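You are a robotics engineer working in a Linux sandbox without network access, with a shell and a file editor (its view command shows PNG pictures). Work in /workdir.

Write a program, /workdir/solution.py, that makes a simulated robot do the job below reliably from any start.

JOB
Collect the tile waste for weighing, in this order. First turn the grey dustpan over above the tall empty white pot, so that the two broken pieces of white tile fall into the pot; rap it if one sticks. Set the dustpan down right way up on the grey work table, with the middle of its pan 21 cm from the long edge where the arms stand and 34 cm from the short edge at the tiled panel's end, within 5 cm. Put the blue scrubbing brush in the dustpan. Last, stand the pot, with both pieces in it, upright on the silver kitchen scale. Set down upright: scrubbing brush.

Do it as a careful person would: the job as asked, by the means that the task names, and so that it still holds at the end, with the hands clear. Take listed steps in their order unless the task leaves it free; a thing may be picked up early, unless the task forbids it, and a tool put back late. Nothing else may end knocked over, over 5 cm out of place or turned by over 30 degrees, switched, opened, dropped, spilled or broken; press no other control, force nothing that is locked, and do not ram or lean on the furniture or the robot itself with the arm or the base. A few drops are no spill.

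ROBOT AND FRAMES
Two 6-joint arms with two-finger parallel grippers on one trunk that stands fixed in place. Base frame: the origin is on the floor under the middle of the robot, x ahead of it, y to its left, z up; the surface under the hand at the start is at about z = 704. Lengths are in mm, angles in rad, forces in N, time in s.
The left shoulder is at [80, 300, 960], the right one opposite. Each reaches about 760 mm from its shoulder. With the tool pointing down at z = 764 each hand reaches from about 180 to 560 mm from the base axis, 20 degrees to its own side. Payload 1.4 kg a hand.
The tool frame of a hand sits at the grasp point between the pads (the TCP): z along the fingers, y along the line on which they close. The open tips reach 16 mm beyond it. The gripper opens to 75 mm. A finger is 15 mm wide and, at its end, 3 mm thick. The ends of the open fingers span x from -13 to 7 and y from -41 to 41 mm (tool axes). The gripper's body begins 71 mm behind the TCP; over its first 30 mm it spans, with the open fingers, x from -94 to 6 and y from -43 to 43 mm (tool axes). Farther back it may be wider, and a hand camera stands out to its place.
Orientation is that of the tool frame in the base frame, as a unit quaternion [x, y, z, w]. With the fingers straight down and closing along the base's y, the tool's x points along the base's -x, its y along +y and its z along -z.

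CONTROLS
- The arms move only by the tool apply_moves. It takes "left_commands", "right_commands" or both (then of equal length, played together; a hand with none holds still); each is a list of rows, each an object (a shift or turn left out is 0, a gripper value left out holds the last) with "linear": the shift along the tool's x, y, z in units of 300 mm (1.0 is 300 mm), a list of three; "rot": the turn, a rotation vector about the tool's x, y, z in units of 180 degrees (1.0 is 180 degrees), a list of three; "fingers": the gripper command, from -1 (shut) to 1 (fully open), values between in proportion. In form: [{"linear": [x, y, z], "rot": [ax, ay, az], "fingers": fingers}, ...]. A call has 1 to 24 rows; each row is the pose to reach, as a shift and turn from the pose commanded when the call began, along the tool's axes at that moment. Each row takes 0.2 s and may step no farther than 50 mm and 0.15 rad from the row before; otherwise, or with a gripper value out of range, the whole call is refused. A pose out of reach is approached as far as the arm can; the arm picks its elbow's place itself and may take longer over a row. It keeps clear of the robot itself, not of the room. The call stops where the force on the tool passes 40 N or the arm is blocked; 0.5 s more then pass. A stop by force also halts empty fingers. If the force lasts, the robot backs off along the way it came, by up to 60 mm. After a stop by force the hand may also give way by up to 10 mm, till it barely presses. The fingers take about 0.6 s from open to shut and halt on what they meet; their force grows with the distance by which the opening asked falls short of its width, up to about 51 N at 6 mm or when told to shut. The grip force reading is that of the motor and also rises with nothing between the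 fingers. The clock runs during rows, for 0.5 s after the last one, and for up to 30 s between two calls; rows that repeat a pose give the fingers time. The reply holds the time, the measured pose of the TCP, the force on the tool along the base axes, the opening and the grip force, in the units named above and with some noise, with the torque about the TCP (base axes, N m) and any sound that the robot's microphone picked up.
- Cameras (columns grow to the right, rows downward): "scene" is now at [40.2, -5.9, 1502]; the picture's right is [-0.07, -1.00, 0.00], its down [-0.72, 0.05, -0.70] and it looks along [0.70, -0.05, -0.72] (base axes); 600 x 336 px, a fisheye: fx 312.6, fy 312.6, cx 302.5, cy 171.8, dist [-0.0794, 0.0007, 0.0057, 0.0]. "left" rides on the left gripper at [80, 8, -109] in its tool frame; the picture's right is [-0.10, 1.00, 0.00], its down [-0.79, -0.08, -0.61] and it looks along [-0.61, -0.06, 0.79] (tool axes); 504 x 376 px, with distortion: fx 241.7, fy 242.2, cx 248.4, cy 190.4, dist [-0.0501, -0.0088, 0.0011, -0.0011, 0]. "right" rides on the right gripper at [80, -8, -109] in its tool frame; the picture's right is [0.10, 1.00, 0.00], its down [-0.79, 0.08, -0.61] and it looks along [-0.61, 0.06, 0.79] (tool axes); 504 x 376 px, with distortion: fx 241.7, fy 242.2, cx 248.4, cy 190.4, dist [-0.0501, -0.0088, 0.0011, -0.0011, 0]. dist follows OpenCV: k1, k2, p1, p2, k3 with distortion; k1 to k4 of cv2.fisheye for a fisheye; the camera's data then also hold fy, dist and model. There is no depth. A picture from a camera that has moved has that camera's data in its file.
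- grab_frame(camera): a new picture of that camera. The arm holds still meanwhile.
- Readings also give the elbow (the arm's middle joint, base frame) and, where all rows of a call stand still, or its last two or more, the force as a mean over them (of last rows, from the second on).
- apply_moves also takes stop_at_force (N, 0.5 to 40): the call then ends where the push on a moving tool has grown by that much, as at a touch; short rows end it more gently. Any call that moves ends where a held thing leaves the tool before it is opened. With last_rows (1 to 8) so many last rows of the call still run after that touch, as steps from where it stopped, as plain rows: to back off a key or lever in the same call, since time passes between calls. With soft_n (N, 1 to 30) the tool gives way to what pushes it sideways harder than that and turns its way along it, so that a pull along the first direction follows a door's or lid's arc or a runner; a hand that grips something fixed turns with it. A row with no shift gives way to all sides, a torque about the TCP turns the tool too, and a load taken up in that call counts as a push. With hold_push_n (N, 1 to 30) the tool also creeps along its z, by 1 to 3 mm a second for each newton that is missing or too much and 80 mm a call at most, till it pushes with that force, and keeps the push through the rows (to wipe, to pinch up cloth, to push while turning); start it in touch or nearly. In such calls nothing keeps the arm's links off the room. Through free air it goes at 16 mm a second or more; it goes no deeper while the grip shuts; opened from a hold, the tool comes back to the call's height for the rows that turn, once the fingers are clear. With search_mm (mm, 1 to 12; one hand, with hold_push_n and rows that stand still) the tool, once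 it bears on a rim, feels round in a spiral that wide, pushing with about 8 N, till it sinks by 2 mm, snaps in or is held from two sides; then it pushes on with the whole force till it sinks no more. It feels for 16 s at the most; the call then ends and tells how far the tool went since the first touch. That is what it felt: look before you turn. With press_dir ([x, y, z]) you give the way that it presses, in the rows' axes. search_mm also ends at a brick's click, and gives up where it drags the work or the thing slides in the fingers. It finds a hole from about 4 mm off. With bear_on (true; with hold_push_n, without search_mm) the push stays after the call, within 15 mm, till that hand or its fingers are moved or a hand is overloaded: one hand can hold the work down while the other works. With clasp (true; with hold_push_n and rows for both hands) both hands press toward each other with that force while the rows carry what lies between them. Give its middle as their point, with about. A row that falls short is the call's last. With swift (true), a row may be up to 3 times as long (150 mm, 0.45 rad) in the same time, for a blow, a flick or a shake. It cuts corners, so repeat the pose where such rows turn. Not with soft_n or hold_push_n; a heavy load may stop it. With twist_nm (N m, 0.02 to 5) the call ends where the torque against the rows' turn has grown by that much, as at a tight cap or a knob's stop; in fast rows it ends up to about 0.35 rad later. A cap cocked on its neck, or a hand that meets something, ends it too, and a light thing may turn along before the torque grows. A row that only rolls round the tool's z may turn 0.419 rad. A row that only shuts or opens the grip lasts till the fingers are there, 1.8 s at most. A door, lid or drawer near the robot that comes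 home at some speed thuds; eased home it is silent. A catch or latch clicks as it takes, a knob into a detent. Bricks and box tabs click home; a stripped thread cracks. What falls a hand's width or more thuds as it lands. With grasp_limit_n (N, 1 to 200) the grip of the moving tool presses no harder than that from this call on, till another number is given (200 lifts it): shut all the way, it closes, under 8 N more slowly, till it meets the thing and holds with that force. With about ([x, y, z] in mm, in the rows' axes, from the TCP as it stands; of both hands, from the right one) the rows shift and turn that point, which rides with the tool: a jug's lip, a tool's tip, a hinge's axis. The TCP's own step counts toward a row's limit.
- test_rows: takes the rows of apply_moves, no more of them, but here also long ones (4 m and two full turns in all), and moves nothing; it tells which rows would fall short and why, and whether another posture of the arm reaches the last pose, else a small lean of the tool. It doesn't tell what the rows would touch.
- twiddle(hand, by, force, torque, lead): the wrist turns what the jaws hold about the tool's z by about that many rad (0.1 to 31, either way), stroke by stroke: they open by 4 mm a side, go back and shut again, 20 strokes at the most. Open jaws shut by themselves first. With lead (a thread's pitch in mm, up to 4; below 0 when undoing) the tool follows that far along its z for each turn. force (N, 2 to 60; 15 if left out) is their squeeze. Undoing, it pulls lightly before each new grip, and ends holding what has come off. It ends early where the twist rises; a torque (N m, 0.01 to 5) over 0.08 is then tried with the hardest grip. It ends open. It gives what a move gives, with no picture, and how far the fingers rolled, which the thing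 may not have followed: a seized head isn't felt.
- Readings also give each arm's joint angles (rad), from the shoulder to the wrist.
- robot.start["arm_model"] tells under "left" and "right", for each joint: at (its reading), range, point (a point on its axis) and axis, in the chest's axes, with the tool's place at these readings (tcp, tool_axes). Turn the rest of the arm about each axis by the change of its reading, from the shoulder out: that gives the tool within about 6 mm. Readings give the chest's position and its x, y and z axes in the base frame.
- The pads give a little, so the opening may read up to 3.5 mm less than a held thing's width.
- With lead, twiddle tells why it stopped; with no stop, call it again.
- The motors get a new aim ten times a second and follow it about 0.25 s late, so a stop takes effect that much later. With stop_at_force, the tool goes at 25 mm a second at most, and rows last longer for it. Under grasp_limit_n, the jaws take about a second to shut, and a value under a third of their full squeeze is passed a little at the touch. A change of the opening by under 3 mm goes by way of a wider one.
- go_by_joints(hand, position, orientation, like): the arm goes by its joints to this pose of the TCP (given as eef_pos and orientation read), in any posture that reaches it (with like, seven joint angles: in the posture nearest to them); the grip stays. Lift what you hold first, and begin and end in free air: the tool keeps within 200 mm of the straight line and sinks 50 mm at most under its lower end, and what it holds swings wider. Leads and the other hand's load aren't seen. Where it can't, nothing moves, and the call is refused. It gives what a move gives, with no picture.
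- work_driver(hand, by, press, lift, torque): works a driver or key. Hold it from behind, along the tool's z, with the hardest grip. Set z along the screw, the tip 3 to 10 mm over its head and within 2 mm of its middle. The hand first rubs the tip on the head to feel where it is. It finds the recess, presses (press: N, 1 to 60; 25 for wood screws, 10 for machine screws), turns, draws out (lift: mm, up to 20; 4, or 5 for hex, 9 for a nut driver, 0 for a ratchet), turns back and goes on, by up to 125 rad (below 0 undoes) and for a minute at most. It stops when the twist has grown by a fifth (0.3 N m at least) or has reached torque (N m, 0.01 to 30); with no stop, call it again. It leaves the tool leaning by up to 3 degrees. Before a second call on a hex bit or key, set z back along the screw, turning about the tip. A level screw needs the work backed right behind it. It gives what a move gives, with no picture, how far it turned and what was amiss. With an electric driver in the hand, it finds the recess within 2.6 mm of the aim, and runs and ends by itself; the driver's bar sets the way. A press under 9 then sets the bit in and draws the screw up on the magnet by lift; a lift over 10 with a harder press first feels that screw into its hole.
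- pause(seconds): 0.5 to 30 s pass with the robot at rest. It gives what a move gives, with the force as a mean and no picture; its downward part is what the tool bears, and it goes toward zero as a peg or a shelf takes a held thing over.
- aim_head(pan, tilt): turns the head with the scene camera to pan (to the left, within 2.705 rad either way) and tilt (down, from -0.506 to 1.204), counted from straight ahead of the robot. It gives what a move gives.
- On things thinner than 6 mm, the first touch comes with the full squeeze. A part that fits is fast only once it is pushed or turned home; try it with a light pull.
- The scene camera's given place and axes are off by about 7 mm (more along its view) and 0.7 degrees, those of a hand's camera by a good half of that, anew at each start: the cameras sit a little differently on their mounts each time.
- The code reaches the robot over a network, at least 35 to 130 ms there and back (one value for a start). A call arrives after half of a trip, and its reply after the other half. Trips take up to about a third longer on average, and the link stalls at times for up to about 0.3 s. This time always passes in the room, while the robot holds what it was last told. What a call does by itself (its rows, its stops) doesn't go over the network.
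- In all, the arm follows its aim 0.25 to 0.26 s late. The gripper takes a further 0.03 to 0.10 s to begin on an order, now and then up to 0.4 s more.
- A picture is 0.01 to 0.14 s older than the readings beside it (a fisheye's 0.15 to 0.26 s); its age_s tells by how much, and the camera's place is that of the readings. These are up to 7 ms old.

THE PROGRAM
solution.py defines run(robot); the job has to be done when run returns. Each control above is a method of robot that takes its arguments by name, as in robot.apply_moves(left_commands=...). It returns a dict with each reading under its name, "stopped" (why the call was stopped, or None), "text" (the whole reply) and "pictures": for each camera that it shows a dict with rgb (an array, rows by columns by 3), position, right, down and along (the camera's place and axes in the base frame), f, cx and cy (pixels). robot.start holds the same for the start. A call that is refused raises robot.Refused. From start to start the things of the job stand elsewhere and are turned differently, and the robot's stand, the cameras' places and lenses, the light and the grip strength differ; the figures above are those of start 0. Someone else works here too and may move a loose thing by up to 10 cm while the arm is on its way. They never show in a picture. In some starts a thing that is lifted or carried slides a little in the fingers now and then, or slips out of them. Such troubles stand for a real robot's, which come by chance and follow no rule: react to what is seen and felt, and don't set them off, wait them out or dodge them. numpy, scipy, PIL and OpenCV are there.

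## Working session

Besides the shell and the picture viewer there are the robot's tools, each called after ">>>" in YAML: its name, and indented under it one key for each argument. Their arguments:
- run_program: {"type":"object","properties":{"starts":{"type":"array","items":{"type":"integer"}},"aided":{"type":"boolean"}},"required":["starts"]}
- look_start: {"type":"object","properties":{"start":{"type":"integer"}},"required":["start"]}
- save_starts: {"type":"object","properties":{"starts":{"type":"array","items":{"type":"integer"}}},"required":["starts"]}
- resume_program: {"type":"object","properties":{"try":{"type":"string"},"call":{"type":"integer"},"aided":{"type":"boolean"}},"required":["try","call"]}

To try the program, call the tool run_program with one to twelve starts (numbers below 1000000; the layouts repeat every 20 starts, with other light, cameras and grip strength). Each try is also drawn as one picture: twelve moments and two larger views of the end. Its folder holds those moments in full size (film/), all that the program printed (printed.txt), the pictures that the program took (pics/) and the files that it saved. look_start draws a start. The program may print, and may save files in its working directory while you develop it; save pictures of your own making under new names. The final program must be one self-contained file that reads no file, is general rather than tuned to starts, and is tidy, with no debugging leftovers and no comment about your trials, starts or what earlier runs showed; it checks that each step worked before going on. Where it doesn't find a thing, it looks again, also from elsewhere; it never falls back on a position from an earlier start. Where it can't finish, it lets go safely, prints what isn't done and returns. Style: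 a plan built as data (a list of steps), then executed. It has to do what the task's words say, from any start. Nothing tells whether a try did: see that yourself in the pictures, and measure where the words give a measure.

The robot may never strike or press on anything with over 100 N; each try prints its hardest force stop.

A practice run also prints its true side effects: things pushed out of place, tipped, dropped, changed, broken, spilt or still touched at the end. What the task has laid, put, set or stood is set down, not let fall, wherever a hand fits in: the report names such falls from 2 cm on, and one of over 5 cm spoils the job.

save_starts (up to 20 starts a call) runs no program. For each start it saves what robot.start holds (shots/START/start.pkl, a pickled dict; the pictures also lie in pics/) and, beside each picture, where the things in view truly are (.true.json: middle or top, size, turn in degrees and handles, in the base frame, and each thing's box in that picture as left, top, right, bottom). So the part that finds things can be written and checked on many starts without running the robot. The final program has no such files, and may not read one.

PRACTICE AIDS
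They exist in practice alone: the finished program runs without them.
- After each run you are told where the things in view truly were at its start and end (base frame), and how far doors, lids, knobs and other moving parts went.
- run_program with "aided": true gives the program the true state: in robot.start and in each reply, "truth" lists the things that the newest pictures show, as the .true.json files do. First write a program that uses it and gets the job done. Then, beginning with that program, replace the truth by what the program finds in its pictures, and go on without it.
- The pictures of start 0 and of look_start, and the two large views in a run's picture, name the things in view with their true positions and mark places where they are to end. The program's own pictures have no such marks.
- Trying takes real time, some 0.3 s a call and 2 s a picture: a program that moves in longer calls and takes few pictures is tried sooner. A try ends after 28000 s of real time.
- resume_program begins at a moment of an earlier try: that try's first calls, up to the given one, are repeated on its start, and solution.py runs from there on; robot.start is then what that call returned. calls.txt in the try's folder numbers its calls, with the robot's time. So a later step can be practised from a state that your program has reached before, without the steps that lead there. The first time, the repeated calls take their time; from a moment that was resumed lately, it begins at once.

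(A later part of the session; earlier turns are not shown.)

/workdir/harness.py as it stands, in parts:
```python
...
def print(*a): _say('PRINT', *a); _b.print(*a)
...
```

```bash
cd /workdir; ls runs/023_start90 runs/023_start90/film; cut -c1-260 runs/023_start90/full.txt | head -150
```

```text
runs/023_start90:
calls.txt
film
film.png
full.txt
log.pkl
pics
printed.txt
solution.py

runs/023_start90/film:
00_0s.png
01_36s.png
02_56s.png
03_85s.png
04_108s.png
05_133s.png
06_146s.png
07_157s.png
08_178s.png
09_213s.png
10_241s.png
11_260s.png
   4.1 r bring_pot_near/survey/park/move 11 [229.4 -579.7 981.9] [-59.6 -30.3 0.1] w 74.9 F [-2 6 -3] lag [0 0 0 0 0 0] ease 0.78 0.78 
   6.9 l bring_pot_near/survey/park/move 11 [230.7 580.6 977.9] [59.6 -30.2 0.1] w 75.2 F [-2 -4 -2] lag [0 0 0 0 0 0] ease 0.79 0.79 
  PIC 0 scene bring_pot_near/survey ustpan [492 84 736] t0 | ng pot [493 -184 769] t0 | brush [445 402 746] t0 | tri [600 41 714] t4 | quad [512 49 711] t0
    find dustpan (array([517 , 83.9, 701.8]), 0) [0.71, 0.41, 0.33, 0.29]
    fit dustpan q 0.77 [523.8 86.8 689.7] [0.2 -0.2 0.1] moved [6.8 2.9 -12.2] 0.4
    find table (array([287.2, 483.8, 703.5]), 1) [0.88, 0.69, 0.67, 0.67]
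    find scale (array([429 , -385.4, 702.7]), 0) [0.87, 0.87, 0.58, 0.56]
    find dustpan (array([524.4, 86.5, 703.3]), 0) [0.77, 0.77, 0.71, 0.48, 0.48]
    find pot (array([491.9, -181.8, 705.6]), -1) [0.6, 0.34, 0.29, 0.24]
    find brush (array([439.4, 407.6, 704 ]), -154) [0.76, 0.19, 0.16, 0.15]
  20.8 r bring_pot_near/carry_pot/pick/fingers 2 [228.6 -580.4 982.3] [-59.8 -30.3 0.1] w 48.2 F [-1 3 -2] lag [1 1 -0 0 -0 0] ease 0.78 0.78 
  23.8 r bring_pot_near/carry_pot/pick/move 11 [504.4 -221.4 932.9] [4.8 -20.3 5.2] w 48.2 F [-10 -2 -3] lag [-5 5 2 0 0 1] ease 0.62 0.61 
  24.5 r bring_pot_near/carry_pot/pick/move 1 [500.3 -218.4 933 ] [5.2 -19.4 5.5] w 48.2 F [-5 -0 -3] lag [-5 5 4 0 -0 1] ease 0.60 0.60 
  PIC 1 right bring_pot_near/carry_pot/pick ustpan [492 84 736] t0 | ng pot [493 -184 769] t0 | brush [445 402 746] t0 | tri [600 41 714] t4 | quad [512 49 711] t0
    fit pot q 0.76 [504.8 -173.3 714.3] [-1.4 -3.9 1.2] moved [12.9 8.5 8.7] 4.3
  26.2 r bring_pot_near/carry_pot/pick/move 3 [499.2 -233.9 880.4] [5.7 -23.2 6.1] w 48.2 F [7 1 1] lag [-3 1 5 0 -1 1] ease 0.91 0.92 
  26.9 r carry_pot/pick/settle/move 1 [500.3 -237.6 880.9] [5.3 -23.9 6.2] w 48.2 F [5 0 0] lag [-2 0 7 -0 -1 0] ease 0.92 0.93 
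  PIC 2 right bring_pot_near/carry_pot/pick ustpan [492 84 736] t0 | ng pot [493 -184 769] t0 | brush [445 402 746] t0 | tri [600 41 714] t4 | quad [512 49 711] t0
    fit pot q 0.62 [503.3 -179.1 714.6] [0.2 -4.8 0.5] moved [-1.5 -5.8 0.3] 1.0
  28.7 r bring_pot_near/carry_pot/pick/move 4 [506.3 -239.1 818.8] [5.4 -26.2 5.8] w 48.2 F [-1 1 3] lag [-4 -2 -4 -1 1 0] ease 1.19 1.20 
  29.5 r carry_pot/pick/settle/move 1 [502.2 -242.9 809 ] [5.5 -24.7 5.2] w 48.2 F [-1 0 2] lag [-3 -1 -4 -0 0 0] ease 1.19 1.19 
  PIC 3 right bring_pot_near/carry_pot/pick ustpan [492 84 736] t0 | ng pot [493 -184 769] t0 | brush [445 402 746] t0 | tri [600 41 714] t4 | quad [512 49 711] t0
    fit pot q 0.60 [495.8 -179.1 711.5] [0.2 -4.2 0.6] moved [-7.5 -0 -3.1] 0.7
  30.8 r bring_pot_near/carry_pot/pick/move 1 [496.7 -242.9 803.4] [5.4 -24.1 5.3] w 48.2 F [-6 1 2] lag [-3 1 -2 -0 0 0] ease 1.20 1.20 
  PIC 4 right bring_pot_near/carry_pot/pick ustpan [492 84 736] t0 | ng pot [493 -184 769] t0 | brush [445 402 746] t0 | tri [600 41 714] t4 | quad [512 49 711] t0
    fit pot q 0.60 [495.1 -179.1 711.5] [-0.2 -4.1 0.7] moved [-0.7 -0 0.1] 0.2
  32.5 r bring_pot_near/carry_pot/pick/fingers 2 [496.7 -242.7 803.5] [5.5 -24.1 5.2] w 4.6 F [0 0 1] lag [-3 1 -3 -0 0 0] ease 1.20 1.20 
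  33.7 r bring_pot_near/carry_pot/carry/move 3 [490.4 -243.9 817.6] [5.4 -22.1 5.3] w 4.6 F [0 -0 -4] lag [4 2 13 0 -2 0] ease 1.11 1.10 
  34.6 r bring_pot_near/carry_pot/settle/move 1 [495.6 -243.7 824.3] [5.3 -23.4 5.3] w 4.6 F [6 2 -3] lag [4 3 13 0 -2 0] ease 1.11 1.12 
  36.0 r bring_pot_near/carry_pot/carry/move 4 [440.2 -192.6 827.3] [15.1 -24.9 4.3] w 4.6 F [7 0 -2] lag [1 4 7 -0 -1 1] ease 1.06 1.05 
  PIC 5 scene bring_pot_near/carry_pot/sight_load ustpan [492 84 736] t0 | ng pot [430 -137 793] t1 | brush [445 402 746] t0 | tri [600 41 714] t4 | quad [512 49 711] t0
    fit pot q 0.55 [426.4 -131.5 733.3] [9 -1 1.9] moved [-0.4 2.1 4 ] 1.9
  37.1 r bring_pot_near/carry_pot/settle/move 1 [438.9 -188.3 826.2] [16.6 -24.7 2 ] w 4.6 F [-0 -0 -0] lag [-1 3 2 -0 -0 0] ease 1.06 1.06 
  37.8 r bring_pot_near/carry_pot/settle/move 1 [437.5 -188.8 823.5] [16.2 -24.1 2.2] w 4.6 F [-2 -0 1] lag [-1 2 -0 -0 0 0] ease 1.06 1.06 
  39.0 r carry_pot/set_down/carry/move 3 [440.6 -186.8 803.4] [16 -24.3 2.6] w 4.6 F [-2 -0 3] lag [-5 -1 -7 -0 1 0] ease 1.05 1.03 
  39.8 r bring_pot_near/carry_pot/set_down/move 1 [441.4 -186.5 802.1] [16 -24.5 2.8] w 4.6 F [-4 -3 10] lag [-6 -1 -15 -1 1 0] ease 1.05 1.02 
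  41.0 r bring_pot_near/carry_pot/set_down/fingers 2 [438.7 -187.1 789.6] [16 -23.9 2.7] w 48.2 F [-1 -0 2] lag [-3 -0 -2 -0 0 0] ease 1.03 1.02 
  42.4 r bring_pot_near/carry_pot/set_down/move 4 [433.2 -188.6 854.1] [16.1 -22.6 2.8] w 48.2 F [-2 -1 -3] lag [3 2 8 -0 -1 0] ease 1.07 1.06 
  45.5 r pot_is_near/survey/park/move 13 [230.5 -577.9 984.9] [-60.3 -30.6 0.9] w 48.2 F [2 -1 -0] lag [0 -0 -0 0 -0 -0] ease 0.77 0.77 
  PIC 6 scene pot_is_near/survey ustpan [492 84 736] t0 | ng pot [431 -131 769] t0 | brush [445 402 746] t0 | tri [600 41 714] t4 | quad [512 49 711] t0
    find pot (array([426.6, -128.6, 709.4]), 10) [0.65, 0.64, 0.32, 0.27, 0.23]
  PIC 7 scene empty_pan/lift_pan/survey ustpan [492 84 736] t0 | ng pot [431 -131 769] t0 | brush [445 402 746] t0 | tri [600 41 714] t4 | quad [512 49 711] t0
    find dustpan (array([524.4, 87.3, 702.8]), 0) [0.76, 0.76, 0.48, 0.46, 0.34]
    find pot (array([425 , -128.7, 711.9]), 11) [0.66, 0.64, 0.33, 0.27, 0.23]
    find brush (array([438.9, 407.2, 704 ]), -154) [0.76, 0.75, 0.19, 0.19, 0.15]
  55.7 l empty_pan/lift_pan/pick/fingers 2 [230.5 582.4 979.3] [59.8 -30.4 0.1] w 43.7 F [-0 -2 -1] lag [0 -2 -1 -0 0 -0] ease 0.79 0.79 
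  58.8 l empty_pan/lift_pan/pick/move 12 [420 146.7 904 ] [0.8 -41.3 -0.6] w 43.7 F [-5 2 -0] lag [3 -3 -5 0 -1 -0] ease 0.91 0.91 
  60.4 l empty_pan/lift_pan/pick/move 5 [430.5 141.8 820.6] [1.2 -42.6 -1.1] w 43.7 F [1 -0 2] lag [-3 3 -7 1 -0 -0] ease 0.78 0.76 
  61.1 l lift_pan/pick/settle/move 1 [424.1 146.2 815.4] [-0 -41.9 0.4] w 43.7 F [4 -2 -1] lag [-3 3 -5 1 -0 -0] ease 0.76 0.74 
  PIC 8 left empty_pan/lift_pan/pick ustpan [492 84 736] t0 | ng pot [431 -131 769] t0 | brush [445 402 746] t0 | tri [600 41 714] t4 | quad [512 49 711] t0
    fit dustpan q 0.73 [531.4 85.6 691.9] [-3.4 1.7 4.1] moved [6.9 -1.7 -10.9] 5.8
  63.7 l empty_pan/lift_pan/pick/move 5 [493.7 207.3 784.3] [-7.2 -40.2 6.2] w 43.7 F [-4 2 2] lag [-0 -1 -7 0 0 -1] ease 0.95 0.94 
  64.5 l lift_pan/pick/settle/move 1 [494.6 204.4 780.6] [-7.2 -40 5.8] w 43.7 F [-4 2 2] lag [1 -2 -6 -0 -0 -1] ease 0.96 0.96 
  PIC 9 left empty_pan/lift_pan/pick ustpan [492 84 736] t0 | ng pot [431 -131 769] t0 | brush [445 402 746] t0 | tri [600 41 714] t4 | quad [512 49 711] t0
    fit dustpan q 0.67 [524.9 83.3 689.5] [-3.9 2.2 3.7] moved [-6.5 -2.3 -2.4] 0.8
  66.3 l empty_pan/lift_pan/pick/move 3 [502 201.3 722.1] [-7.1 -39.7 4.8] w 43.7 F [-4 1 4] lag [2 0 -6 -0 -0 -1] ease 0.99 1.00 
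  67.0 l lift_pan/pick/settle/move 1 [504.1 203.4 720.6] [-6.9 -39.8 4.6] w 43.7 F [-2 -0 2] lag [1 1 -5 0 -0 -1] ease 1.00 1.00 
  PIC 10 left empty_pan/lift_pan/pick ustpan [492 84 736] t0 | ng pot [431 -131 769] t0 | brush [445 402 746] t0 | tri [600 41 714] t4 | quad [512 49 711] t0
    fit dustpan q 0.72 [523.9 82.8 691.6] [-3.4 1.6 4.2] moved [-1 -0.5 2.1] 0.9
  68.7 l empty_pan/lift_pan/pick/fingers 2 [506.5 204.4 721.3] [-6.7 -40 4.6] w 2.8 F [-2 0 0] lag [-1 0 -6 0 0 -1] ease 1.01 1.00 
  70.3 l empty_pan/lift_pan/move 5 [499.2 215.7 750.5] [-4.8 -38.8 1.1] w 2.8 F [2 -2 -6] lag [16 -11 20 -3 -4 -0] ease 0.97 0.97 
      TRUE pan [-1.1 1.8 -1.1] corner [216 104 -100] tri in pan [71 -43 10] pot [155 183 -90] quad in pan [-17 -36 8] pot [66 190 -90]
  72.2 l empty_pan/lift_pan/carry/move 6 [513.7 204.8 917.2] [-4.5 -44.5 1.4] w 0.1 F [3 1 -1] lag [-2 -3 -1 -0 -0 -0] ease 1.15 1.14 
      TRUE pan [-8.2 0 0 ] corner [156 163 -129] tri in pan [79 -84 11] pot [103 201 -119] quad in pan [1 -79 7] pot [24 206 -123]
PRINT Once more: turn the dustpan over above the pot, as the dustpan left the fingers.
  73.6 l let_go/fingers 2 [513.4 204.2 917.1] [-4.2 -44.5 1 ] w 44.2 F [1 -0 -1] lag [-2 -3 -0 -0 -0 -0] ease 1.14 1.14 
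  76.8 l let_go/park/move 13 [230.2 574.6 979.4] [60 -29.8 -0.5] w 44.2 F [-3 -6 -4] lag [1 5 -1 0 0 -0] ease 0.78 0.78 
  77.7 r let_go/fingers 2 [230.3 -578.6 985.2] [-60.5 -30.8 0.9] w 48.2 F [0 1 -0] lag [0 0 -0 0 -0 0] ease 0.77 0.77 
  PIC 11 scene empty_pan/lift_pan/survey ustpan [457 153 736] t0 | ng pot [431 -131 769] t0 | brush [445 402 746] t0 | tri [561 53 715] t4 | quad [484 70 711] t0
    find dustpan (array([487.5, 151.5, 703.4]), -8) [0.75, 0.34, 0.31, 0.3, 0.19]
    find pot (array([424.3, -128.2, 713.5]), 11) [0.65, 0.63, 0.34, 0.3, 0.23]
    find brush (array([439.6, 407.4, 704.4]), -154) [0.75, 0.75, 0.21, 0.2, 0.15]
  85.4 l empty_pan/lift_pan/pick/fingers 2 [230.2 575.1 979.9] [60 -29.9 -0.4] w 44.2 F [-0 -4 -2] lag [1 4 -2 0 0 -0] ease 0.77 0.78 
  88.0 l empty_pan/lift_pan/pick/move 10 [397.5 227.2 907.5] [-7.2 -42.2 -0.6] w 44.2 F [-0 1 3] lag [-2 1 -10 1 0 -0] ease 0.68 0.66 
  89.6 l empty_pan/lift_pan/pick/move 5 [397.1 226.8 817.1] [-7.2 -41.9 -0.1] w 44.2 F [0 0 4] lag [-3 -1 -9 1 0 -0] ease 0.50 0.48 
  90.3 l lift_pan/pick/settle/move 1 [396 223.4 816.8] [-8 -42.1 0.1] w 44.2 F [0 0 2] lag [-3 -0 -7 1 0 -0] ease 0.50 0.48 
  PIC 12 left empty_pan/lift_pan/pick ustpan [457 153 736] t0 | ng pot [431 -131 769] t0 | brush [445 402 746] t0 | tri [561 53 715] t4 | quad [484 70 711] t0
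    fit dustpan q 0.74 [494 148.1 689.9] [-11.3 2.2 3.8] moved [6.4 -3.4 -13.6] 5.9
  92.8 l empty_pan/lift_pan/pick/move 5 [473.2 268.7 776.3] [-14.4 -39.4 5.4] w 44.2 F [-6 -1 4] lag [-0 1 -4 0 0 -1] ease 0.80 0.80 
  93.6 l lift_pan/pick/settle/move 1 [474.1 269.4 777.5] [-14.9 -39.6 5.2] w 44.2 F [-2 -2 -2] lag [2 1 -2 -0 0 -0] ease 0.80 0.81 
  PIC 13 left empty_pan/lift_pan/pick ustpan [457 153 736] t0 | ng pot [431 -131 769] t0 | brush [445 402 746] t0 | tri [561 53 715] t4 | quad [484 70 711] t0
    fit dustpan q 0.70 [489.8 146.1 689.1] [-11.6 2.6 3.2] moved [-4.2 -2 -0.7] 0.7
  95.7 l empty_pan/lift_pan/pick/move 3 [486.8 269.7 724.2] [-14.6 -39.3 4.3] w 44.2 F [-2 1 1] lag [-0 -0 -6 -0 0 -0] ease 0.86 0.86 
  96.5 l lift_pan/pick/settle/move 1 [486.9 269.5 721.7] [-14.4 -39.3 4.2] w 44.2 F [-1 -1 2] lag [-2 -0 -8 -0 0 -0] ease 0.86 0.86 
  97.2 l lift_pan/pick/settle/move 1 [486.1 269.2 720.3] [-14.6 -39.6 4.2] w 44.2 F [1 0 2] lag [-4 -1 -8 -0 0 -0] ease 0.85 0.85 
  PIC 14 left empty_pan/lift_pan/pick ustpan [457 153 736] t0 | ng pot [431 -131 769] t0 | brush [445 402 746] t0 | tri [561 53 715] t4 | quad [484 70 711] t0
    fit dustpan q 0.77 [489.8 145.5 689.4] [-11.4 2.4 3.7] moved [0 -0.6 0.2] 0.5
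  98.7 l empty_pan/lift_pan/pick/fingers 2 [486.2 269.1 720.2] [-14.1 -39.6 4 ] w 2.6 F [-1 0 3] lag [-4 -0 -8 0 0 -1] ease 0.86 0.85 
 100.3 l empty_pan/lift_pan/move 5 [478.4 277.2 751.3] [-11.3 -39.1 0 ] w 2.6 F [1 -2 -6] lag [14 -9 16 -3 -4 -1] ease 0.83 0.83 
      TRUE pan [-9.2 1 1.7] corner [139 167 -101] tri in pan [81 -83 17] pot [88 206 -83] quad in pan [3 -80 13] pot [9 209 -85]
 102.6 l empty_pan/lift_pan/carry/move 6 [491.1 272.8 908.1] [-12.1 -43.2 0.7] w 0.0 F [1 0 0] lag [0 0 0 0 0 0] ease 1.01 1.01 stopped in row 6 (left hand): the held thing left the tool; the commanded pose is now the measured one
      TRUE pan [-11.4 -0 -0 ] corner [117 197 -129] tri in pan [82 -111 11] pot [65 208 -119] quad in pan [4 -89 7] pot [-13 230 -123]
PRINT Once more: turn the dustpan over above the pot, as the dustpan left the fingers.
 104.4 l let_go/fingers 2 [491.1 272.8 908.1] [-12.1 -43.2 0.7] w 45.2 F [-0 0 -1] lag [0 0 0 0 0 0] ease 1.01 1.01 
 107.2 l let_go/park/move 11 [228.8 578 978.5] [59.5 -30.5 0.1] w 45.2 F [-1 -4 -3] lag [1 2 2 -0 0 0] ease 0.79 0.78 
 108.2 r let_go/fingers 2 [230.4 -578.7 985.4] [-60.5 -30.8 0.9] w 48.2 F [1 -0 0] lag [0 0 -1 0 -0 0] ease 0.77 0.77 
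  PIC 15 scene empty_pan/lift_pan/survey ustpan [441 193 736] t0 | ng pot [431 -131 769] t0 | brush [445 402 746] t0 | tri [536 60 715] t3 | quad [464 97 711] t0
    find dustpan (array([470.6, 187.2, 704.1]), -11) [0.74, 0.46, 0.35, 0.35, 0.33]
    find pot (array([424.8, -128.1, 713.7]), 11) [0.65, 0.63, 0.33, 0.29, 0.23]
    find brush (array([440.3, 407.8, 704.1]), -154) [0.76, 0.76, 0.2, 0.19, 0.15]
 116.0 l empty_pan/lift_pan/pick/fingers 2 [228.9 578.2 979.2] [59.6 -30.3 0.2] w 44.2 F [-0 -3 -2] lag [1 2 1 -0 0 0] ease 0.79 0.78 
 118.6 l empty_pan/lift_pan/pick/move 10 [388 266.6 904.7] [-10.2 -42.4 -0.4] w 44.2 F [3 0 2] lag [-1 1 -2 0 0 -0] ease 0.62 0.62 
 120.3 l empty_pan/lift_pan/pick/move 5 [386.2 265.2 818.7] [-10.7 -42 -0.1] w 44.2 F [0 -0 4] lag [-4 1 -2 0 0 -0] ease 0.43 0.42 
  PIC 16 left empty_pan/lift_pan/pick ustpan [441 193 736] t0 | ng pot [431 -131 769] t0 | brush [445 402 746] t0 | tri [536 60 715] t3 | quad [464 97 711] t0
    fit dustpan q 0.72 [477.8 183.3 689.2] [-14.8 2.2 3.4] moved [7.2 -3.9 -14.9] 5.7
 122.9 l empty_pan/lift_pan/pick/move 5 [461.6 305.4 779.3] [-18.2 -39.4 4.7] w 44.2 F [-5 0 3] lag [1 1 -4 -0 0 -0] ease 0.75 0.76 
 123.6 l lift_pan/pick/settle/move 1 [468.4 306.2 778.2] [-18.1 -39.7 4.6] w 44.2 F [-4 -1 2] lag [0 1 -4 -0 0 0] ease 0.78 0.78 
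  PIC 17 left empty_pan/lift_pan/pick ustpan [441 193 736] t0 | ng pot [431 -131 769] t0 | brush [445 402 746] t0 | tri [536 60 715] t3 | quad [464 97 711] t0
    fit dustpan q 0.65 [472.3 183.1 689.4] [-15 2.8 3 ] moved [-5.4 -0.2 0.2] 0.7
 125.5 l empty_pan/lift_pan/pick/move 3 [475.7 306.9 719.3] [-17.8 -39.4 4.1] w 44.2 F [-4 -2 4] lag [-1 0 -3 -0 1 0] ease 0.81 0.82 
  PIC 18 left empty_pan/lift_pan/pick ustpan [441 192 736] t0 | ng pot [431 -131 769] t0 | brush [445 402 746] t0 | tri [536 60 715] t3 | quad [464 97 711] t0
    fit dustpan q 0.77 [473.1 183.1 689.5] [-14.8 2.7 3.2] moved [0.8 -0.1 0.1] 0.3
 127.2 l empty_pan/lift_pan/pick/fingers 2 [476.1 307.4 719.2] [-17.1 -39.6 3.6] w 2.9 F [-3 -1 4] lag [-1 -0 -3 -0 1 -0] ease 0.82 0.82 
 128.7 l empty_pan/lift_pan/move 5 [469.5 314 750.6] [-14.8 -38.9 -0.3] w 2.9 F [1 -1 -7] lag [16 -7 20 -3 -4 0] ease 0.81 0.82 
      TRUE pan [-13.2 1.2 2.7] corner [97 199 -103] tri in pan [84 -108 21] pot [48 212 -81] quad in pan [6 -89 16] pot [-29 231 -84]
 130.6 l empty_pan/lift_pan/carry/move 6 [466.4 315.3 891.2] [-15.6 -39.4 1.9] w 2.9 F [5 0 -6] lag [16 -7 24 -2 -4 -0] ease 0.95 0.98 
      TRUE pan [-11.6 0.4 0.9] corner [103 202 40] tri in pan [82 -110 13] pot [52 214 53] quad in pan [5 -89 11] pot [-25 235 51]
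  PIC 19 scene empty_pan/pieces_held/sight_load ustpan [430 200 908] t1 | ng pot [431 -131 769] t0 | brush [445 402 746] t0 | tri [525 68 887] t3 | quad [454 104 885] t1
    fit dustpan q 0.77 [462.1 194.6 877.9] [-10.6 0.3 -1.1] moved [0.6 -0.2 -0.9] 0.2
    pieces [[87.0, -95.0, 9.0], [8.0, -81.0, 9.0]]
  PIC 20 scene empty_pan/follow ustpan [430 200 908] t1 | ng pot [431 -131 769] t0 | brush [445 402 746] t0 | tri [525 68 887] t3 | quad [454 104 884] t1
    fit pot q 0.64 [424.2 -127.8 714.3] [10.9 -0.1 0 ] moved [-0.6 0.3 0.6] 0.2
 133.3 l empty_pan/tip_pan/carry/move 6 [416.2 154.1 907.9] [-41.9 -38.4 4.8] w 2.9 F [1 -0 -3] lag [11 -9 18 -4 -2 0] ease 0.91 0.94 
      TRUE pan [-35.2 5.1 0.4] corner [-23 -21 37] tri in pan [81 -111 8] pot [-75 -10 49] quad in pan [4 -89 6] pot [-152 12 54]
  PIC 21 scene empty_pan/tip_pan/sight_load ustpan [333 61 918] t5 | ng pot [431 -131 769] t0 | brush [445 402 746] t0 | tri [364 -96 883] t2 | quad [314 -34 888] t5
    fit dustpan q 0.68 [356.6 42.9 886.1] [-35.4 4.5 1.3] moved [-3.3 -0.1 -0.9] 4.4
  PIC 22 scene empty_pan/tip_pan/follow ustpan [333 61 918] t5 | ng pot [431 -131 769] t0 | brush [445 402 746] t0 | tri [364 -96 883] t2 | quad [314 -34 888] t5
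    fit pot q 0.64 [424.4 -129.4 714.9] [10.7 -0.2 0 ] moved [0.1 -1.6 0.6] 0.3
 135.0 l empty_pan/tip_pan/settle/move 2 [415 153.1 898.7] [-40.5 -40.8 4 ] w 2.9 F [4 -2 -2] lag [11 -12 21 -5 -3 -0] ease 0.84 0.86 
      TRUE pan [-35.2 2.5 1.7] corner [-20 -23 35] tri in pan [81 -110 12] pot [-72 -11 48] quad in pan [5 -90 9] pot [-148 9 49]
 136.4 l empty_pan/tip_pan/carry/move 4 [421.8 149.1 929.5] [-39.6 -32.4 2.6] w 2.9 F [-9 3 -6] lag [9 -13 14 -4 -2 0] ease 1.02 1.05 
      TRUE pan [-34.1 10.9 -0.7] corner [-15 -19 48] tri in pan [81 -111 8] pot [-65 -8 64] quad in pan [4 -89 6] pot [-140 15 76]
  PIC 23 scene empty_pan/tip_pan/sight_load ustpan [343 54 943] t11 | ng pot [431 -131 769] t0 | brush [445 402 746] t0 | tri [373 -101 898] t8 | quad [323 -40 910] t11
    fit dustpan q 0.74 [364.9 39.4 904 ] [-34 10.9 0.7] moved [3.7 1.1 -4.1] 1.2
  PIC 24 scene empty_pan/tip_pan/follow ustpan [343 54 943] t11 | ng pot [431 -131 769] t0 | brush [445 402 746] t0 | tri [373 -101 899] t8 | quad [323 -40 910] t11
    fit pot q 0.65 [423.2 -129.2 715.3] [10.9 -0 0 ] moved [-1.1 0.2 0.4] 0.2
 138.0 l empty_pan/tip_pan/settle/move 1 [420.3 145.8 924.3] [-39.8 -31.2 2.1] w 2.9 F [-4 3 -4] lag [7 -14 14 -4 -2 -0] ease 1.01 1.03 
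      TRUE pan [-35.3 12 1.6] corner [-19 -24 35] tri in pan [82 -110 13] pot [-67 -13 58] quad in pan [5 -89 10] pot [-142 8 71]
 141.7 l empty_pan/tip_pan/carry/move 15 [443.7 126.4 967.1] [-39.3 -15.1 1.1] w 2.9 F [-9 5 -7] lag [2 -8 7 -2 -1 0] ease 0.39 0.39 
      TRUE pan [-33.9 28.1 -0.8] corner [-17 -26 41] tri in pan [251 -85 -90] pot [44 10 -95] quad in pan [66 -86 6] pot [-74 10 76]
 143.5 l empty_pan/tip_pan/carry/move 6 [440.1 145.8 922.4] [-44.2 -29.3 2.1] w 2.9 F [2 -2 -3] lag [5 -9 15 -4 -2 -0] ease 0.94 0.96 
      TRUE pan [-39.1 14.1 -0.3] corner [-34 -29 31] tri in pan [238 -78 -103] pot [43 14 -95] quad in pan [67 -86 7] pot [-96 7 53]
 146.3 l empty_pan/tip_pan/carry/move 11 [516.9 78.8 1054.8] [-74.7 -27.2 34.4] w 2.9 F [-8 7 -10] lag [6 -7 16 -3 -2 0] ease 0.74 0.77 
      TRUE pan [-48.5 8.3 28.9] corner [24 -9 64] tri in pan [171 -171 -149] pot [40 21 -95] quad in pan [64 -88 9] pot [-41 17 97]
 148.7 l empty_pan/tip_pan/carry/move 9 [503.9 9.4 1101.9] [-93.9 -14.9 53.8] w 2.9 F [4 -4 -1] lag [3 -2 29 -4 -4 1] ease 0.90 0.94 
      TRUE pan [-56.5 9.3 50.4] corner [35 -12 41] tri in pan [157 -201 -114] pot [37 26 -95] quad in pan [62 -89 8] pot [-30 3 82]
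  PIC 25 scene empty_pan/tip_pan/sight_load ustpan [414 -18 1015] t51 | ng pot [443 -137 769] t0 | brush [445 402 746] t0 | tri [485 -153 739] t104 | quad [429 -110 916] t51
    fit dustpan q 0.79 [449.5 -29.4 991.2] [-56.7 9.8 50.5] moved [1.2 -4.4 -1.2] 1.7
  PIC 26 scene empty_pan/tip_pan/follow ustpan [414 -18 1015] t51 | ng pot [443 -137 769] t0 | brush [445 402 746] t0 | tri [485 -153 739] t104 | quad [429 -110 916] t51
    fit pot q 0.59 [433.7 -132.5 715.3] [11 0 -0.1] moved [10.5 -3.3 0 ] 0.1
```

```bash
cd /workdir; cut -c1-260 runs/023_start90/full.txt | sed -n 150,200p; cat runs/023_start90/printed.txt; sed -n 40,60p runs/023_start90/calls.txt | cut -c1-200
```

```text
    fit pot q 0.59 [433.7 -132.5 715.3] [11 0 -0.1] moved [10.5 -3.3 0 ] 0.1
 150.3 l empty_pan/tip_pan/settle/move 2 [508.9 11 1128.7] [-93.6 -15.2 56.7] w 2.9 F [-4 5 -6] lag [6 -1 16 -2 -3 1] ease 0.86 0.85 
      TRUE pan [-55.4 7.2 52.7] corner [47 1 69] tri in pan [144 -237 -118] pot [37 25 -95] quad in pan [62 -89 9] pot [-20 15 108]
 151.1 l empty_pan/tip_pan/settle/move 1 [513.6 9 1109.1] [-92.8 -13.4 54.6] w 2.9 F [-4 4 -6] lag [5 1 22 -3 -3 1] ease 0.85 0.84 
      TRUE pan [-55.7 10.1 52.3] corner [40 0 43] tri in pan [154 -215 -103] pot [37 26 -95] quad in pan [63 -89 8] pot [-24 15 86]
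  PIC 27 scene empty_pan/pieces_held/sight_load ustpan [424 -19 1021] t53 | ng pot [443 -137 769] t0 | brush [445 402 746] t0 | tri [485 -153 739] t104 | quad [442 -109 920] t53
    fit dustpan q 0.78 [462 -30.3 994.8] [-55.5 9.5 52.6] moved [0.6 -2.6 -1.9] 1.5
    pieces [[67.0, -88.0, 9.0]]
 153.8 l empty_pan/tip_pan/carry/move 8 [498.2 -26 1132.6] [-104.3 0.4 66.8] w 2.9 F [1 1 -3] lag [-1 2 31 -4 -4 1] ease 0.76 0.75 
      TRUE pan [-61.5 12.4 70.5] corner [31 36 31] tri in pan [163 -240 -34] pot [34 29 -95] quad in pan [63 -89 7] pot [-30 41 78]
  PIC 28 scene empty_pan/tip_pan/sight_load ustpan [433 -19 1024] t71 | ng pot [443 -137 769] t0 | brush [445 402 746] t0 | tri [485 -153 739] t104 | quad [464 -91 912] t71
    fit dustpan q 0.90 [473.4 -33.3 1005.8] [-60.5 12.3 71.5] moved [1.7 0.7 0.1] 0.8
  PIC 29 scene empty_pan/tip_pan/follow ustpan [433 -19 1024] t71 | ng pot [443 -137 769] t0 | brush [445 402 746] t0 | tri [485 -153 739] t104 | quad [464 -91 912] t71
    fit pot q 0.56 [435.4 -135.3 714.7] [11.1 -0.1 -0 ] moved [1.7 -2.8 -0.6] 0.2
 155.1 l empty_pan/tip_pan/settle/move 1 [493.8 -30 1136.8] [-105.1 0.9 67.3] w 2.9 F [2 -2 -4] lag [-1 2 34 -4 -4 1] ease 0.74 0.74 
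      TRUE pan [-62.2 13 71.5] corner [30 33 32] tri in pan [165 -240 -35] pot [34 30 -95] quad in pan [63 -89 8] pot [-31 36 81]
 156.9 l empty_pan/tip_pan/carry/move 6 [444 -76.9 1166.7] [-105.1 11 78.5] w 2.9 F [1 -2 1] lag [-0 3 14 -2 -2 1] ease 0.51 0.49 
      TRUE pan [-60.1 12.1 87 ] corner [52 35 58] tri in pan [149 -275 -1] pot [35 28 -95] quad in pan [63 -89 8] pot [-9 30 105]
  PIC 30 scene empty_pan/tip_pan/sight_load ustpan [407 -54 1048] t87 | ng pot [443 -137 769] t0 | brush [445 402 746] t0 | tri [485 -153 739] t104 | quad [464 -114 939] t87
    fit dustpan q 0.70 [450.5 -68.3 1042.5] [-60.1 11.4 87.7] moved [1.4 -2.5 2.9] 2.4
  PIC 31 scene empty_pan/tip_pan/follow ustpan [407 -54 1048] t87 | ng pot [443 -137 769] t0 | brush [445 402 746] t0 | tri [485 -153 739] t104 | quad [464 -114 939] t87
    fit pot q 0.00 [435.4 -135.3 714.7] [11.1 0 0 ] moved [0 0 0] 0.0
    find pot (array([675.4, 2.4, 704.8]), 2) [0.49, 0.2, 0.0, 0.0, 0.0]
 163.2 l empty_pan/tip_pan/settle/move 18 [664.8 59.7 1127.2] [-88.1 13.1 75.5] w 2.9 F [-13 8 -8] lag [3 4 23 -2 -4 1] ease 0.45 0.44 
      TRUE pan [-42.8 15.2 85.9] corner [118 296 13] tri in pan [88 -266 271] pot [42 17 -95] quad in pan [63 -90 8] pot [59 291 63]
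 164.0 l empty_pan/tip_pan/settle/move 1 [667.7 58.3 1130.8] [-88.1 13.7 76.5] w 2.9 F [-14 11 -8] lag [3 5 26 -2 -4 1] ease 0.42 0.41 
      TRUE pan [-43.3 15.5 86.9] corner [119 301 16] tri in pan [88 -264 277] pot [42 17 -95] quad in pan [63 -89 7] pot [60 297 67]
 166.0 l empty_pan/tip_pan/carry/move 7 [654.5 20.2 1134.6] [-84.2 21.4 81.9] w 2.9 F [-1 1 -2] lag [-0 3 23 -2 -4 1] ease 0.25 0.23 
      TRUE pan [-37.9 16.9 97.3] corner [153 305 22] tri in pan [62 -228 309] pot [43 13 -95] quad in pan [63 -89 8] pot [95 294 73]
 168.4 l empty_pan/tip_pan/carry/move 9 [647.5 -15 1136.2] [-85.3 28.7 84.4] w 2.9 F [-5 4 -1] lag [-0 1 18 -1 -3 0] ease 0.08 0.06 heard: thud
      TRUE pan [-41.4 21 102.9] corner [139 302 23] tri in pan [85 -200 312] pot [42 16 -95] quad in pan [151 -244 154] pot [101 180 -126]
 170.4 l empty_pan/tip_pan/carry/move 9 [644.4 -35.7 1129.1] [-87.7 32.2 83.9] w 2.9 F [-6 7 -4] lag [-2 -5 16 1 -3 -1] ease 0.02 -0.06 left hand out of reach, approached as far as the arm can: row 7 (row 7: joint 6 at its end (1 is at the shoulder); short by 
      TRUE pan [-42.1 23.5 105.3] corner [136 295 15] tri in pan [91 -182 306] pot [42 16 -95] quad in pan [155 -231 148] pot [99 181 -126]
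 171.5 l empty_pan/tip_pan/carry/move 7 [642.4 -43 1127.1] [-88.6 32.8 83.2] w 2.9 F [-0 1 -2] lag [-3 -11 13 4 -5 -1] ease 0.02 -0.14 left hand out of reach, approached as far as the arm can: row 2 (row 2: joint 6 at its end (1 is at the shoulder); short by 7
      TRUE pan [-42.9 24.7 105.4] corner [132 289 12] tri in pan [96 -180 300] pot [42 17 -95] quad in pan [159 -229 141] pot [97 182 -126]
 172.4 l empty_pan/carry/move 24 [642.8 -48.5 1122.3] [-90.3 34.4 81.1] w 2.9 F [3 -3 -2] lag [-5 -12 19 6 -7 -2] ease 0.02 -0.23 left hand out of reach, approached as far as the arm can: row 1 (row 1: joint 6 at its end (1 is at the shoulder); short by 3.0 mm
      TRUE pan [-43.5 25.6 105.6] corner [128 286 16] tri in pan [103 -182 297] pot [41 17 -95] quad in pan [164 -231 138] pot [95 184 -126]
 177.9 l empty_pan/carry/move/move 24 [544.7 230.1 897.4] [-16.9 -38 6.4] w 2.9 F [8 -2 -2] lag [34 14 53 5 -8 -2] ease 1.22 1.22 
      TRUE pan [-10 1.6 2.6] corner [199 136 30] tri in pan [-18 -272 -122] pot [44 -8 -95] quad in pan [119 -164 -154] pot [180 101 -126]
  PIC 32 scene pan_is_empty/pieces_held/sight_load ustpan [516 110 905] t3 | ng pot [443 -137 769] t0 | brush [445 402 746] t0 | tri [485 -153 739] t104 | quad [638 -69 708] t180
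    fit dustpan q 0.75 [547 108.6 871.2] [-9.7 2.1 2.7] moved [7.4 -1.1 -4.1] 2.2
    pieces []
 179.7 l place_pan/carry/move 3 [462 261.6 884.9] [-4.7 -40.6 2.7] w 3.0 F [5 -1 -2] lag [40 22 50 6 -9 -2] ease 0.88 0.99 
  PIC 33 scene place_pan/sight_load ustpan [455 139 900] t2 | ng pot [443 -137 769] t0 | brush [445 402 746] t0 | tri [485 -153 739] t104 | quad [638 -69 708] t180
    fit dustpan q 0.75 [489.2 138.8 869.7] [0.1 -1 -0.5] moved [2.6 -3.3 3.1] 1.2
 182.2 l place_pan/carry/move 7 [472.8 262.8 761.3] [-4.3 -40.7 3.1] w 2.9 F [-2 0 1] lag [51 40 42 6 -8 -2] ease 0.78 0.89 
  PIC 34 scene place_pan/sight_load ustpan [468 141 776] t1 | ng pot [443 -137 769] t0 | brush [445 402 746] t0 | tri [485 -153 739] t104 | quad [638 -69 708] t180
    fit dustpan q 0.78 [498.4 143.2 744.8] [0.9 1.3 -0.2] moved [-2.9 2.8 -0.8] 2.4
 183.5 l place_pan/settle/move 2 [466 264.6 745.2] [-5 -41.6 3.5] w 3.0 F [-1 -1 1] lag [53 43 41 6 -8 -2] ease 0.73 0.83 
 184.9 l place_pan/set_down/carry/move 4 [478.3 264.1 725.3] [-5 -45.2 3.6] w 2.9 F [-4 -0 4] lag [44 47 31 6 -5 -2] ease 0.74 0.85 
 185.7 l place_pan/set_down/move 1 [483.4 263.6 723.7] [-4.9 -46.4 3.4] w 3.0 F [-4 -1 8] lag [39 49 24 7 -4 -2] ease 0.75 0.85 
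Once more: turn the dustpan over above the pot, as the dustpan left the fingers.
Once more: turn the dustpan over above the pot, as the dustpan left the fingers.
Done.
40 67.0 s apply_moves
41 67.1 s grab_frame
42 68.7 s apply_moves
43 70.3 s apply_moves
44 72.2 s apply_moves
45 73.6 s apply_moves
46 76.8 s apply_moves
47 77.7 s apply_moves
48 77.8 s grab_frame
49 85.4 s apply_moves
50 88.0 s apply_moves
51 89.6 s apply_moves
52 90.3 s apply_moves
53 90.4 s grab_frame
54 92.8 s apply_moves
55 93.6 s apply_moves
56 93.7 s grab_frame
57 95.7 s apply_moves
58 96.5 s apply_moves
59 97.2 s apply_moves
60 97.3 s grab_frame
```

View /workdir/runs/023_start90/film.png

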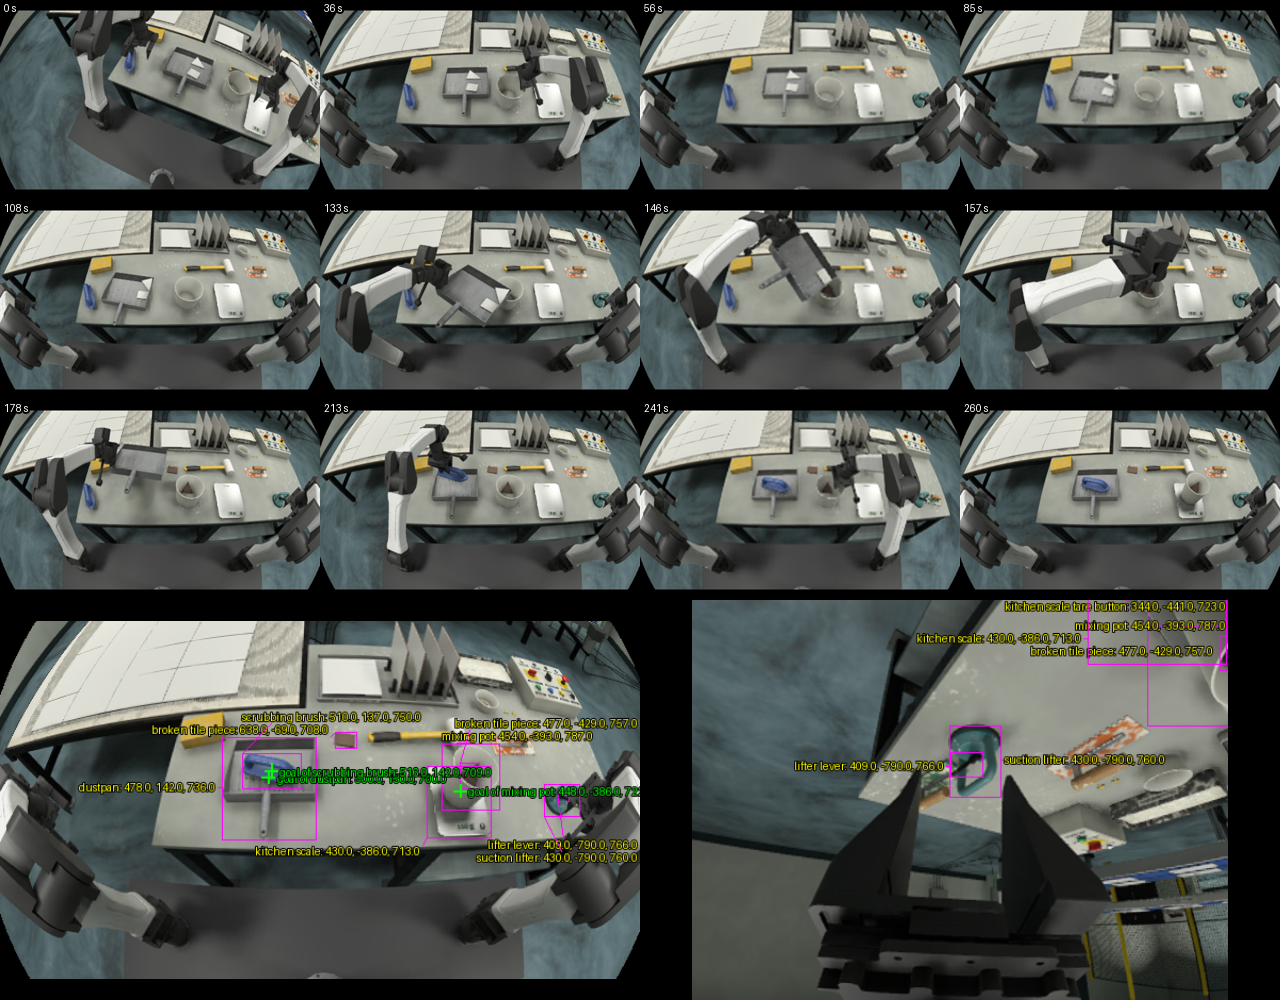

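```bash
cd /workdir; cat data.py; cat > x2.py <<'E'
import pickle,glob
for f in sorted(glob.glob('runs/02*/log.pkl')):
    L=pickle.load(open(f,'rb'))
    g=[(e['r']['left_gripper_force'],e['r']['left_gripper_width']) for e in L if 'tip_pan' in e['tag']]
    print(f, g[:1], g[-1:])
E
python3 x2.py; grep -h "PRINT Once" -B3 runs/0*/full.txt | grep -v "^--" | cut -c1-230 | tail -60
```

```text
import pickle,glob
def logs(pats):
    for pat in pats:
        for r in sorted(glob.glob('runs/'+pat)):
            try: L=pickle.load(open(r+'/log.pkl','rb'))
            except Exception: continue
            known={}
            for i,e in enumerate(L):
                known={**known,**e['truth']}; e['known']=known; e['id']=r[5:]+':%d'%i; yield e
runs/020_start5/log.pkl [] []
runs/021_start15/log.pkl [(54.8, 2.7)] [(55.1, 2.7)]
runs/021_start2/log.pkl [(52.0, 2.6)] [(51.4, 2.6)]
runs/021_start8/log.pkl [(52.1, 2.5)] [(52.5, 2.5)]
runs/022_start28/log.pkl [(51.6, 2.7)] [(51.9, 2.7)]
runs/022_start43/log.pkl [(51.8, 2.7)] [(51.8, 2.7)]
runs/022_start61/log.pkl [(58.3, 2.9)] [(58.3, 2.9)]
runs/023_start45/log.pkl [(57.5, 2.6)] [(56.9, 2.6)]
runs/023_start63/log.pkl [(52.1, 2.6)] [(52.3, 2.6)]
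runs/023_start77/log.pkl [(56.2, 2.7)] [(56.2, 2.7)]
runs/023_start90/log.pkl [(50.6, 2.9)] [(49.8, 2.9)]
 142.4 l place_brush/pick/settle/move 1 [520.6 410.2 760.1] [-26.5 -15.4 0.1] w 66.5 F [-7 -3 0] lag [1 -3 2 -0 -1 -0] ease 0.88 0.90 
  PIC 28 left place_brush/pick ustpan [522 147 736] t0 | ng pot [429 -163 769] t0 | brush [487 417 746] t0 | tri [429 -161 712] t180 | quad [427 -148 718] t170
    fit brush q 0.37 [505 418.3 694 ] [153.8 -4.1 -1 ] moved [-3.1 0.1 3 ] 0.6
PRINT Once more: put the brush in the dustpan, as the brush is not where it was.
 153.3 l place_brush/pick/fingers 2 [475.9 395.5 776 ] [-32.5 -18.6 6.8] w 25.3 F [3 1 2] lag [82 -6 72 5 -6 -6] ease 1.17 0.95 
 155.1 l place_brush/carry/move 6 [469.2 393.3 841.8] [-32 -17.1 5.1] w 25.3 F [-2 -1 -4] lag [80 -10 85 6 -8 -6] ease 0.91 0.70 
 157.0 l place_brush/carry/move 10 [524.1 279.3 864.5] [-55.6 -16.6 7.4] w 0.2 F [5 -0 0] lag [0 0 0 0 0 0] ease 0.74 0.74 stopped in row 7 (left hand): the held thing left the tool; the commanded pose is now the measured one
PRINT Once more: put the brush in the dustpan, as the brush left the fingers.
  26.8 r carry_pot/pick/settle/move 1 [514.5 -259.2 875.2] [3.2 -18.9 7.8] w 47.9 F [6 2 -1] lag [0 2 7 0 -1 0] ease 0.77 0.78 
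  PIC 2 right bring_pot_near/carry_pot/pick ustpan [542 70 736] t0 | ng pot [442 -150 769] t0 | brush [520 443 746] t0 | tri [650 27 714] t4 | quad [562 35 711] t0
    fit pot q 0.10 [505 -183.7 718.2] [-0 1.2 3.7] moved [-2.6 7.4 6.1] 1.5
PRINT Once more: bring the pot within the left arm's range, as the pot is not where it was.
 148.4 l place_brush/pick/move 3 [474.6 403.6 821.3] [-31.4 -19 4.8] w 66.0 F [-1 0 2] lag [-6 -4 -5 0 1 -1] ease 0.99 1.00 
  PIC 30 left place_brush/pick ustpan [527 140 736] t0 | ng pot [428 -164 769] t0 | brush [542 338 746] t0 | quad [432 -162 719] t180
    fit brush q 0.05 [483 403.5 704.9] [-30.7 1.5 4.6] moved [-3.9 -5.2 -1.9] 1.0
PRINT Once more: put the brush in the dustpan, as the brush is not where it was.
      TRUE pan [-1.1 1.8 -1.1] corner [216 104 -100] tri in pan [71 -43 10] pot [155 183 -90] quad in pan [-17 -36 8] pot [66 190 -90]
  72.2 l empty_pan/lift_pan/carry/move 6 [513.7 204.8 917.2] [-4.5 -44.5 1.4] w 0.1 F [3 1 -1] lag [-2 -3 -1 -0 -0 -0] ease 1.15 1.14 
      TRUE pan [-8.2 0 0 ] corner [156 163 -129] tri in pan [79 -84 11] pot [103 201 -119] quad in pan [1 -79 7] pot [24 206 -123]
PRINT Once more: turn the dustpan over above the pot, as the dustpan left the fingers.
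      TRUE pan [-9.2 1 1.7] corner [139 167 -101] tri in pan [81 -83 17] pot [88 206 -83] quad in pan [3 -80 13] pot [9 209 -85]
 102.6 l empty_pan/lift_pan/carry/move 6 [491.1 272.8 908.1] [-12.1 -43.2 0.7] w 0.0 F [1 0 0] lag [0 0 0 0 0 0] ease 1.01 1.01 stopped in row 6 (left hand): the held thing left the tool; the commanded pose is now the measured one
      TRUE pan [-11.4 -0 -0 ] corner [117 197 -129] tri in pan [82 -111 11] pot [65 208 -119] quad in pan [4 -89 7] pot [-13 230 -123]
PRINT Once more: turn the dustpan over above the pot, as the dustpan left the fingers.
```

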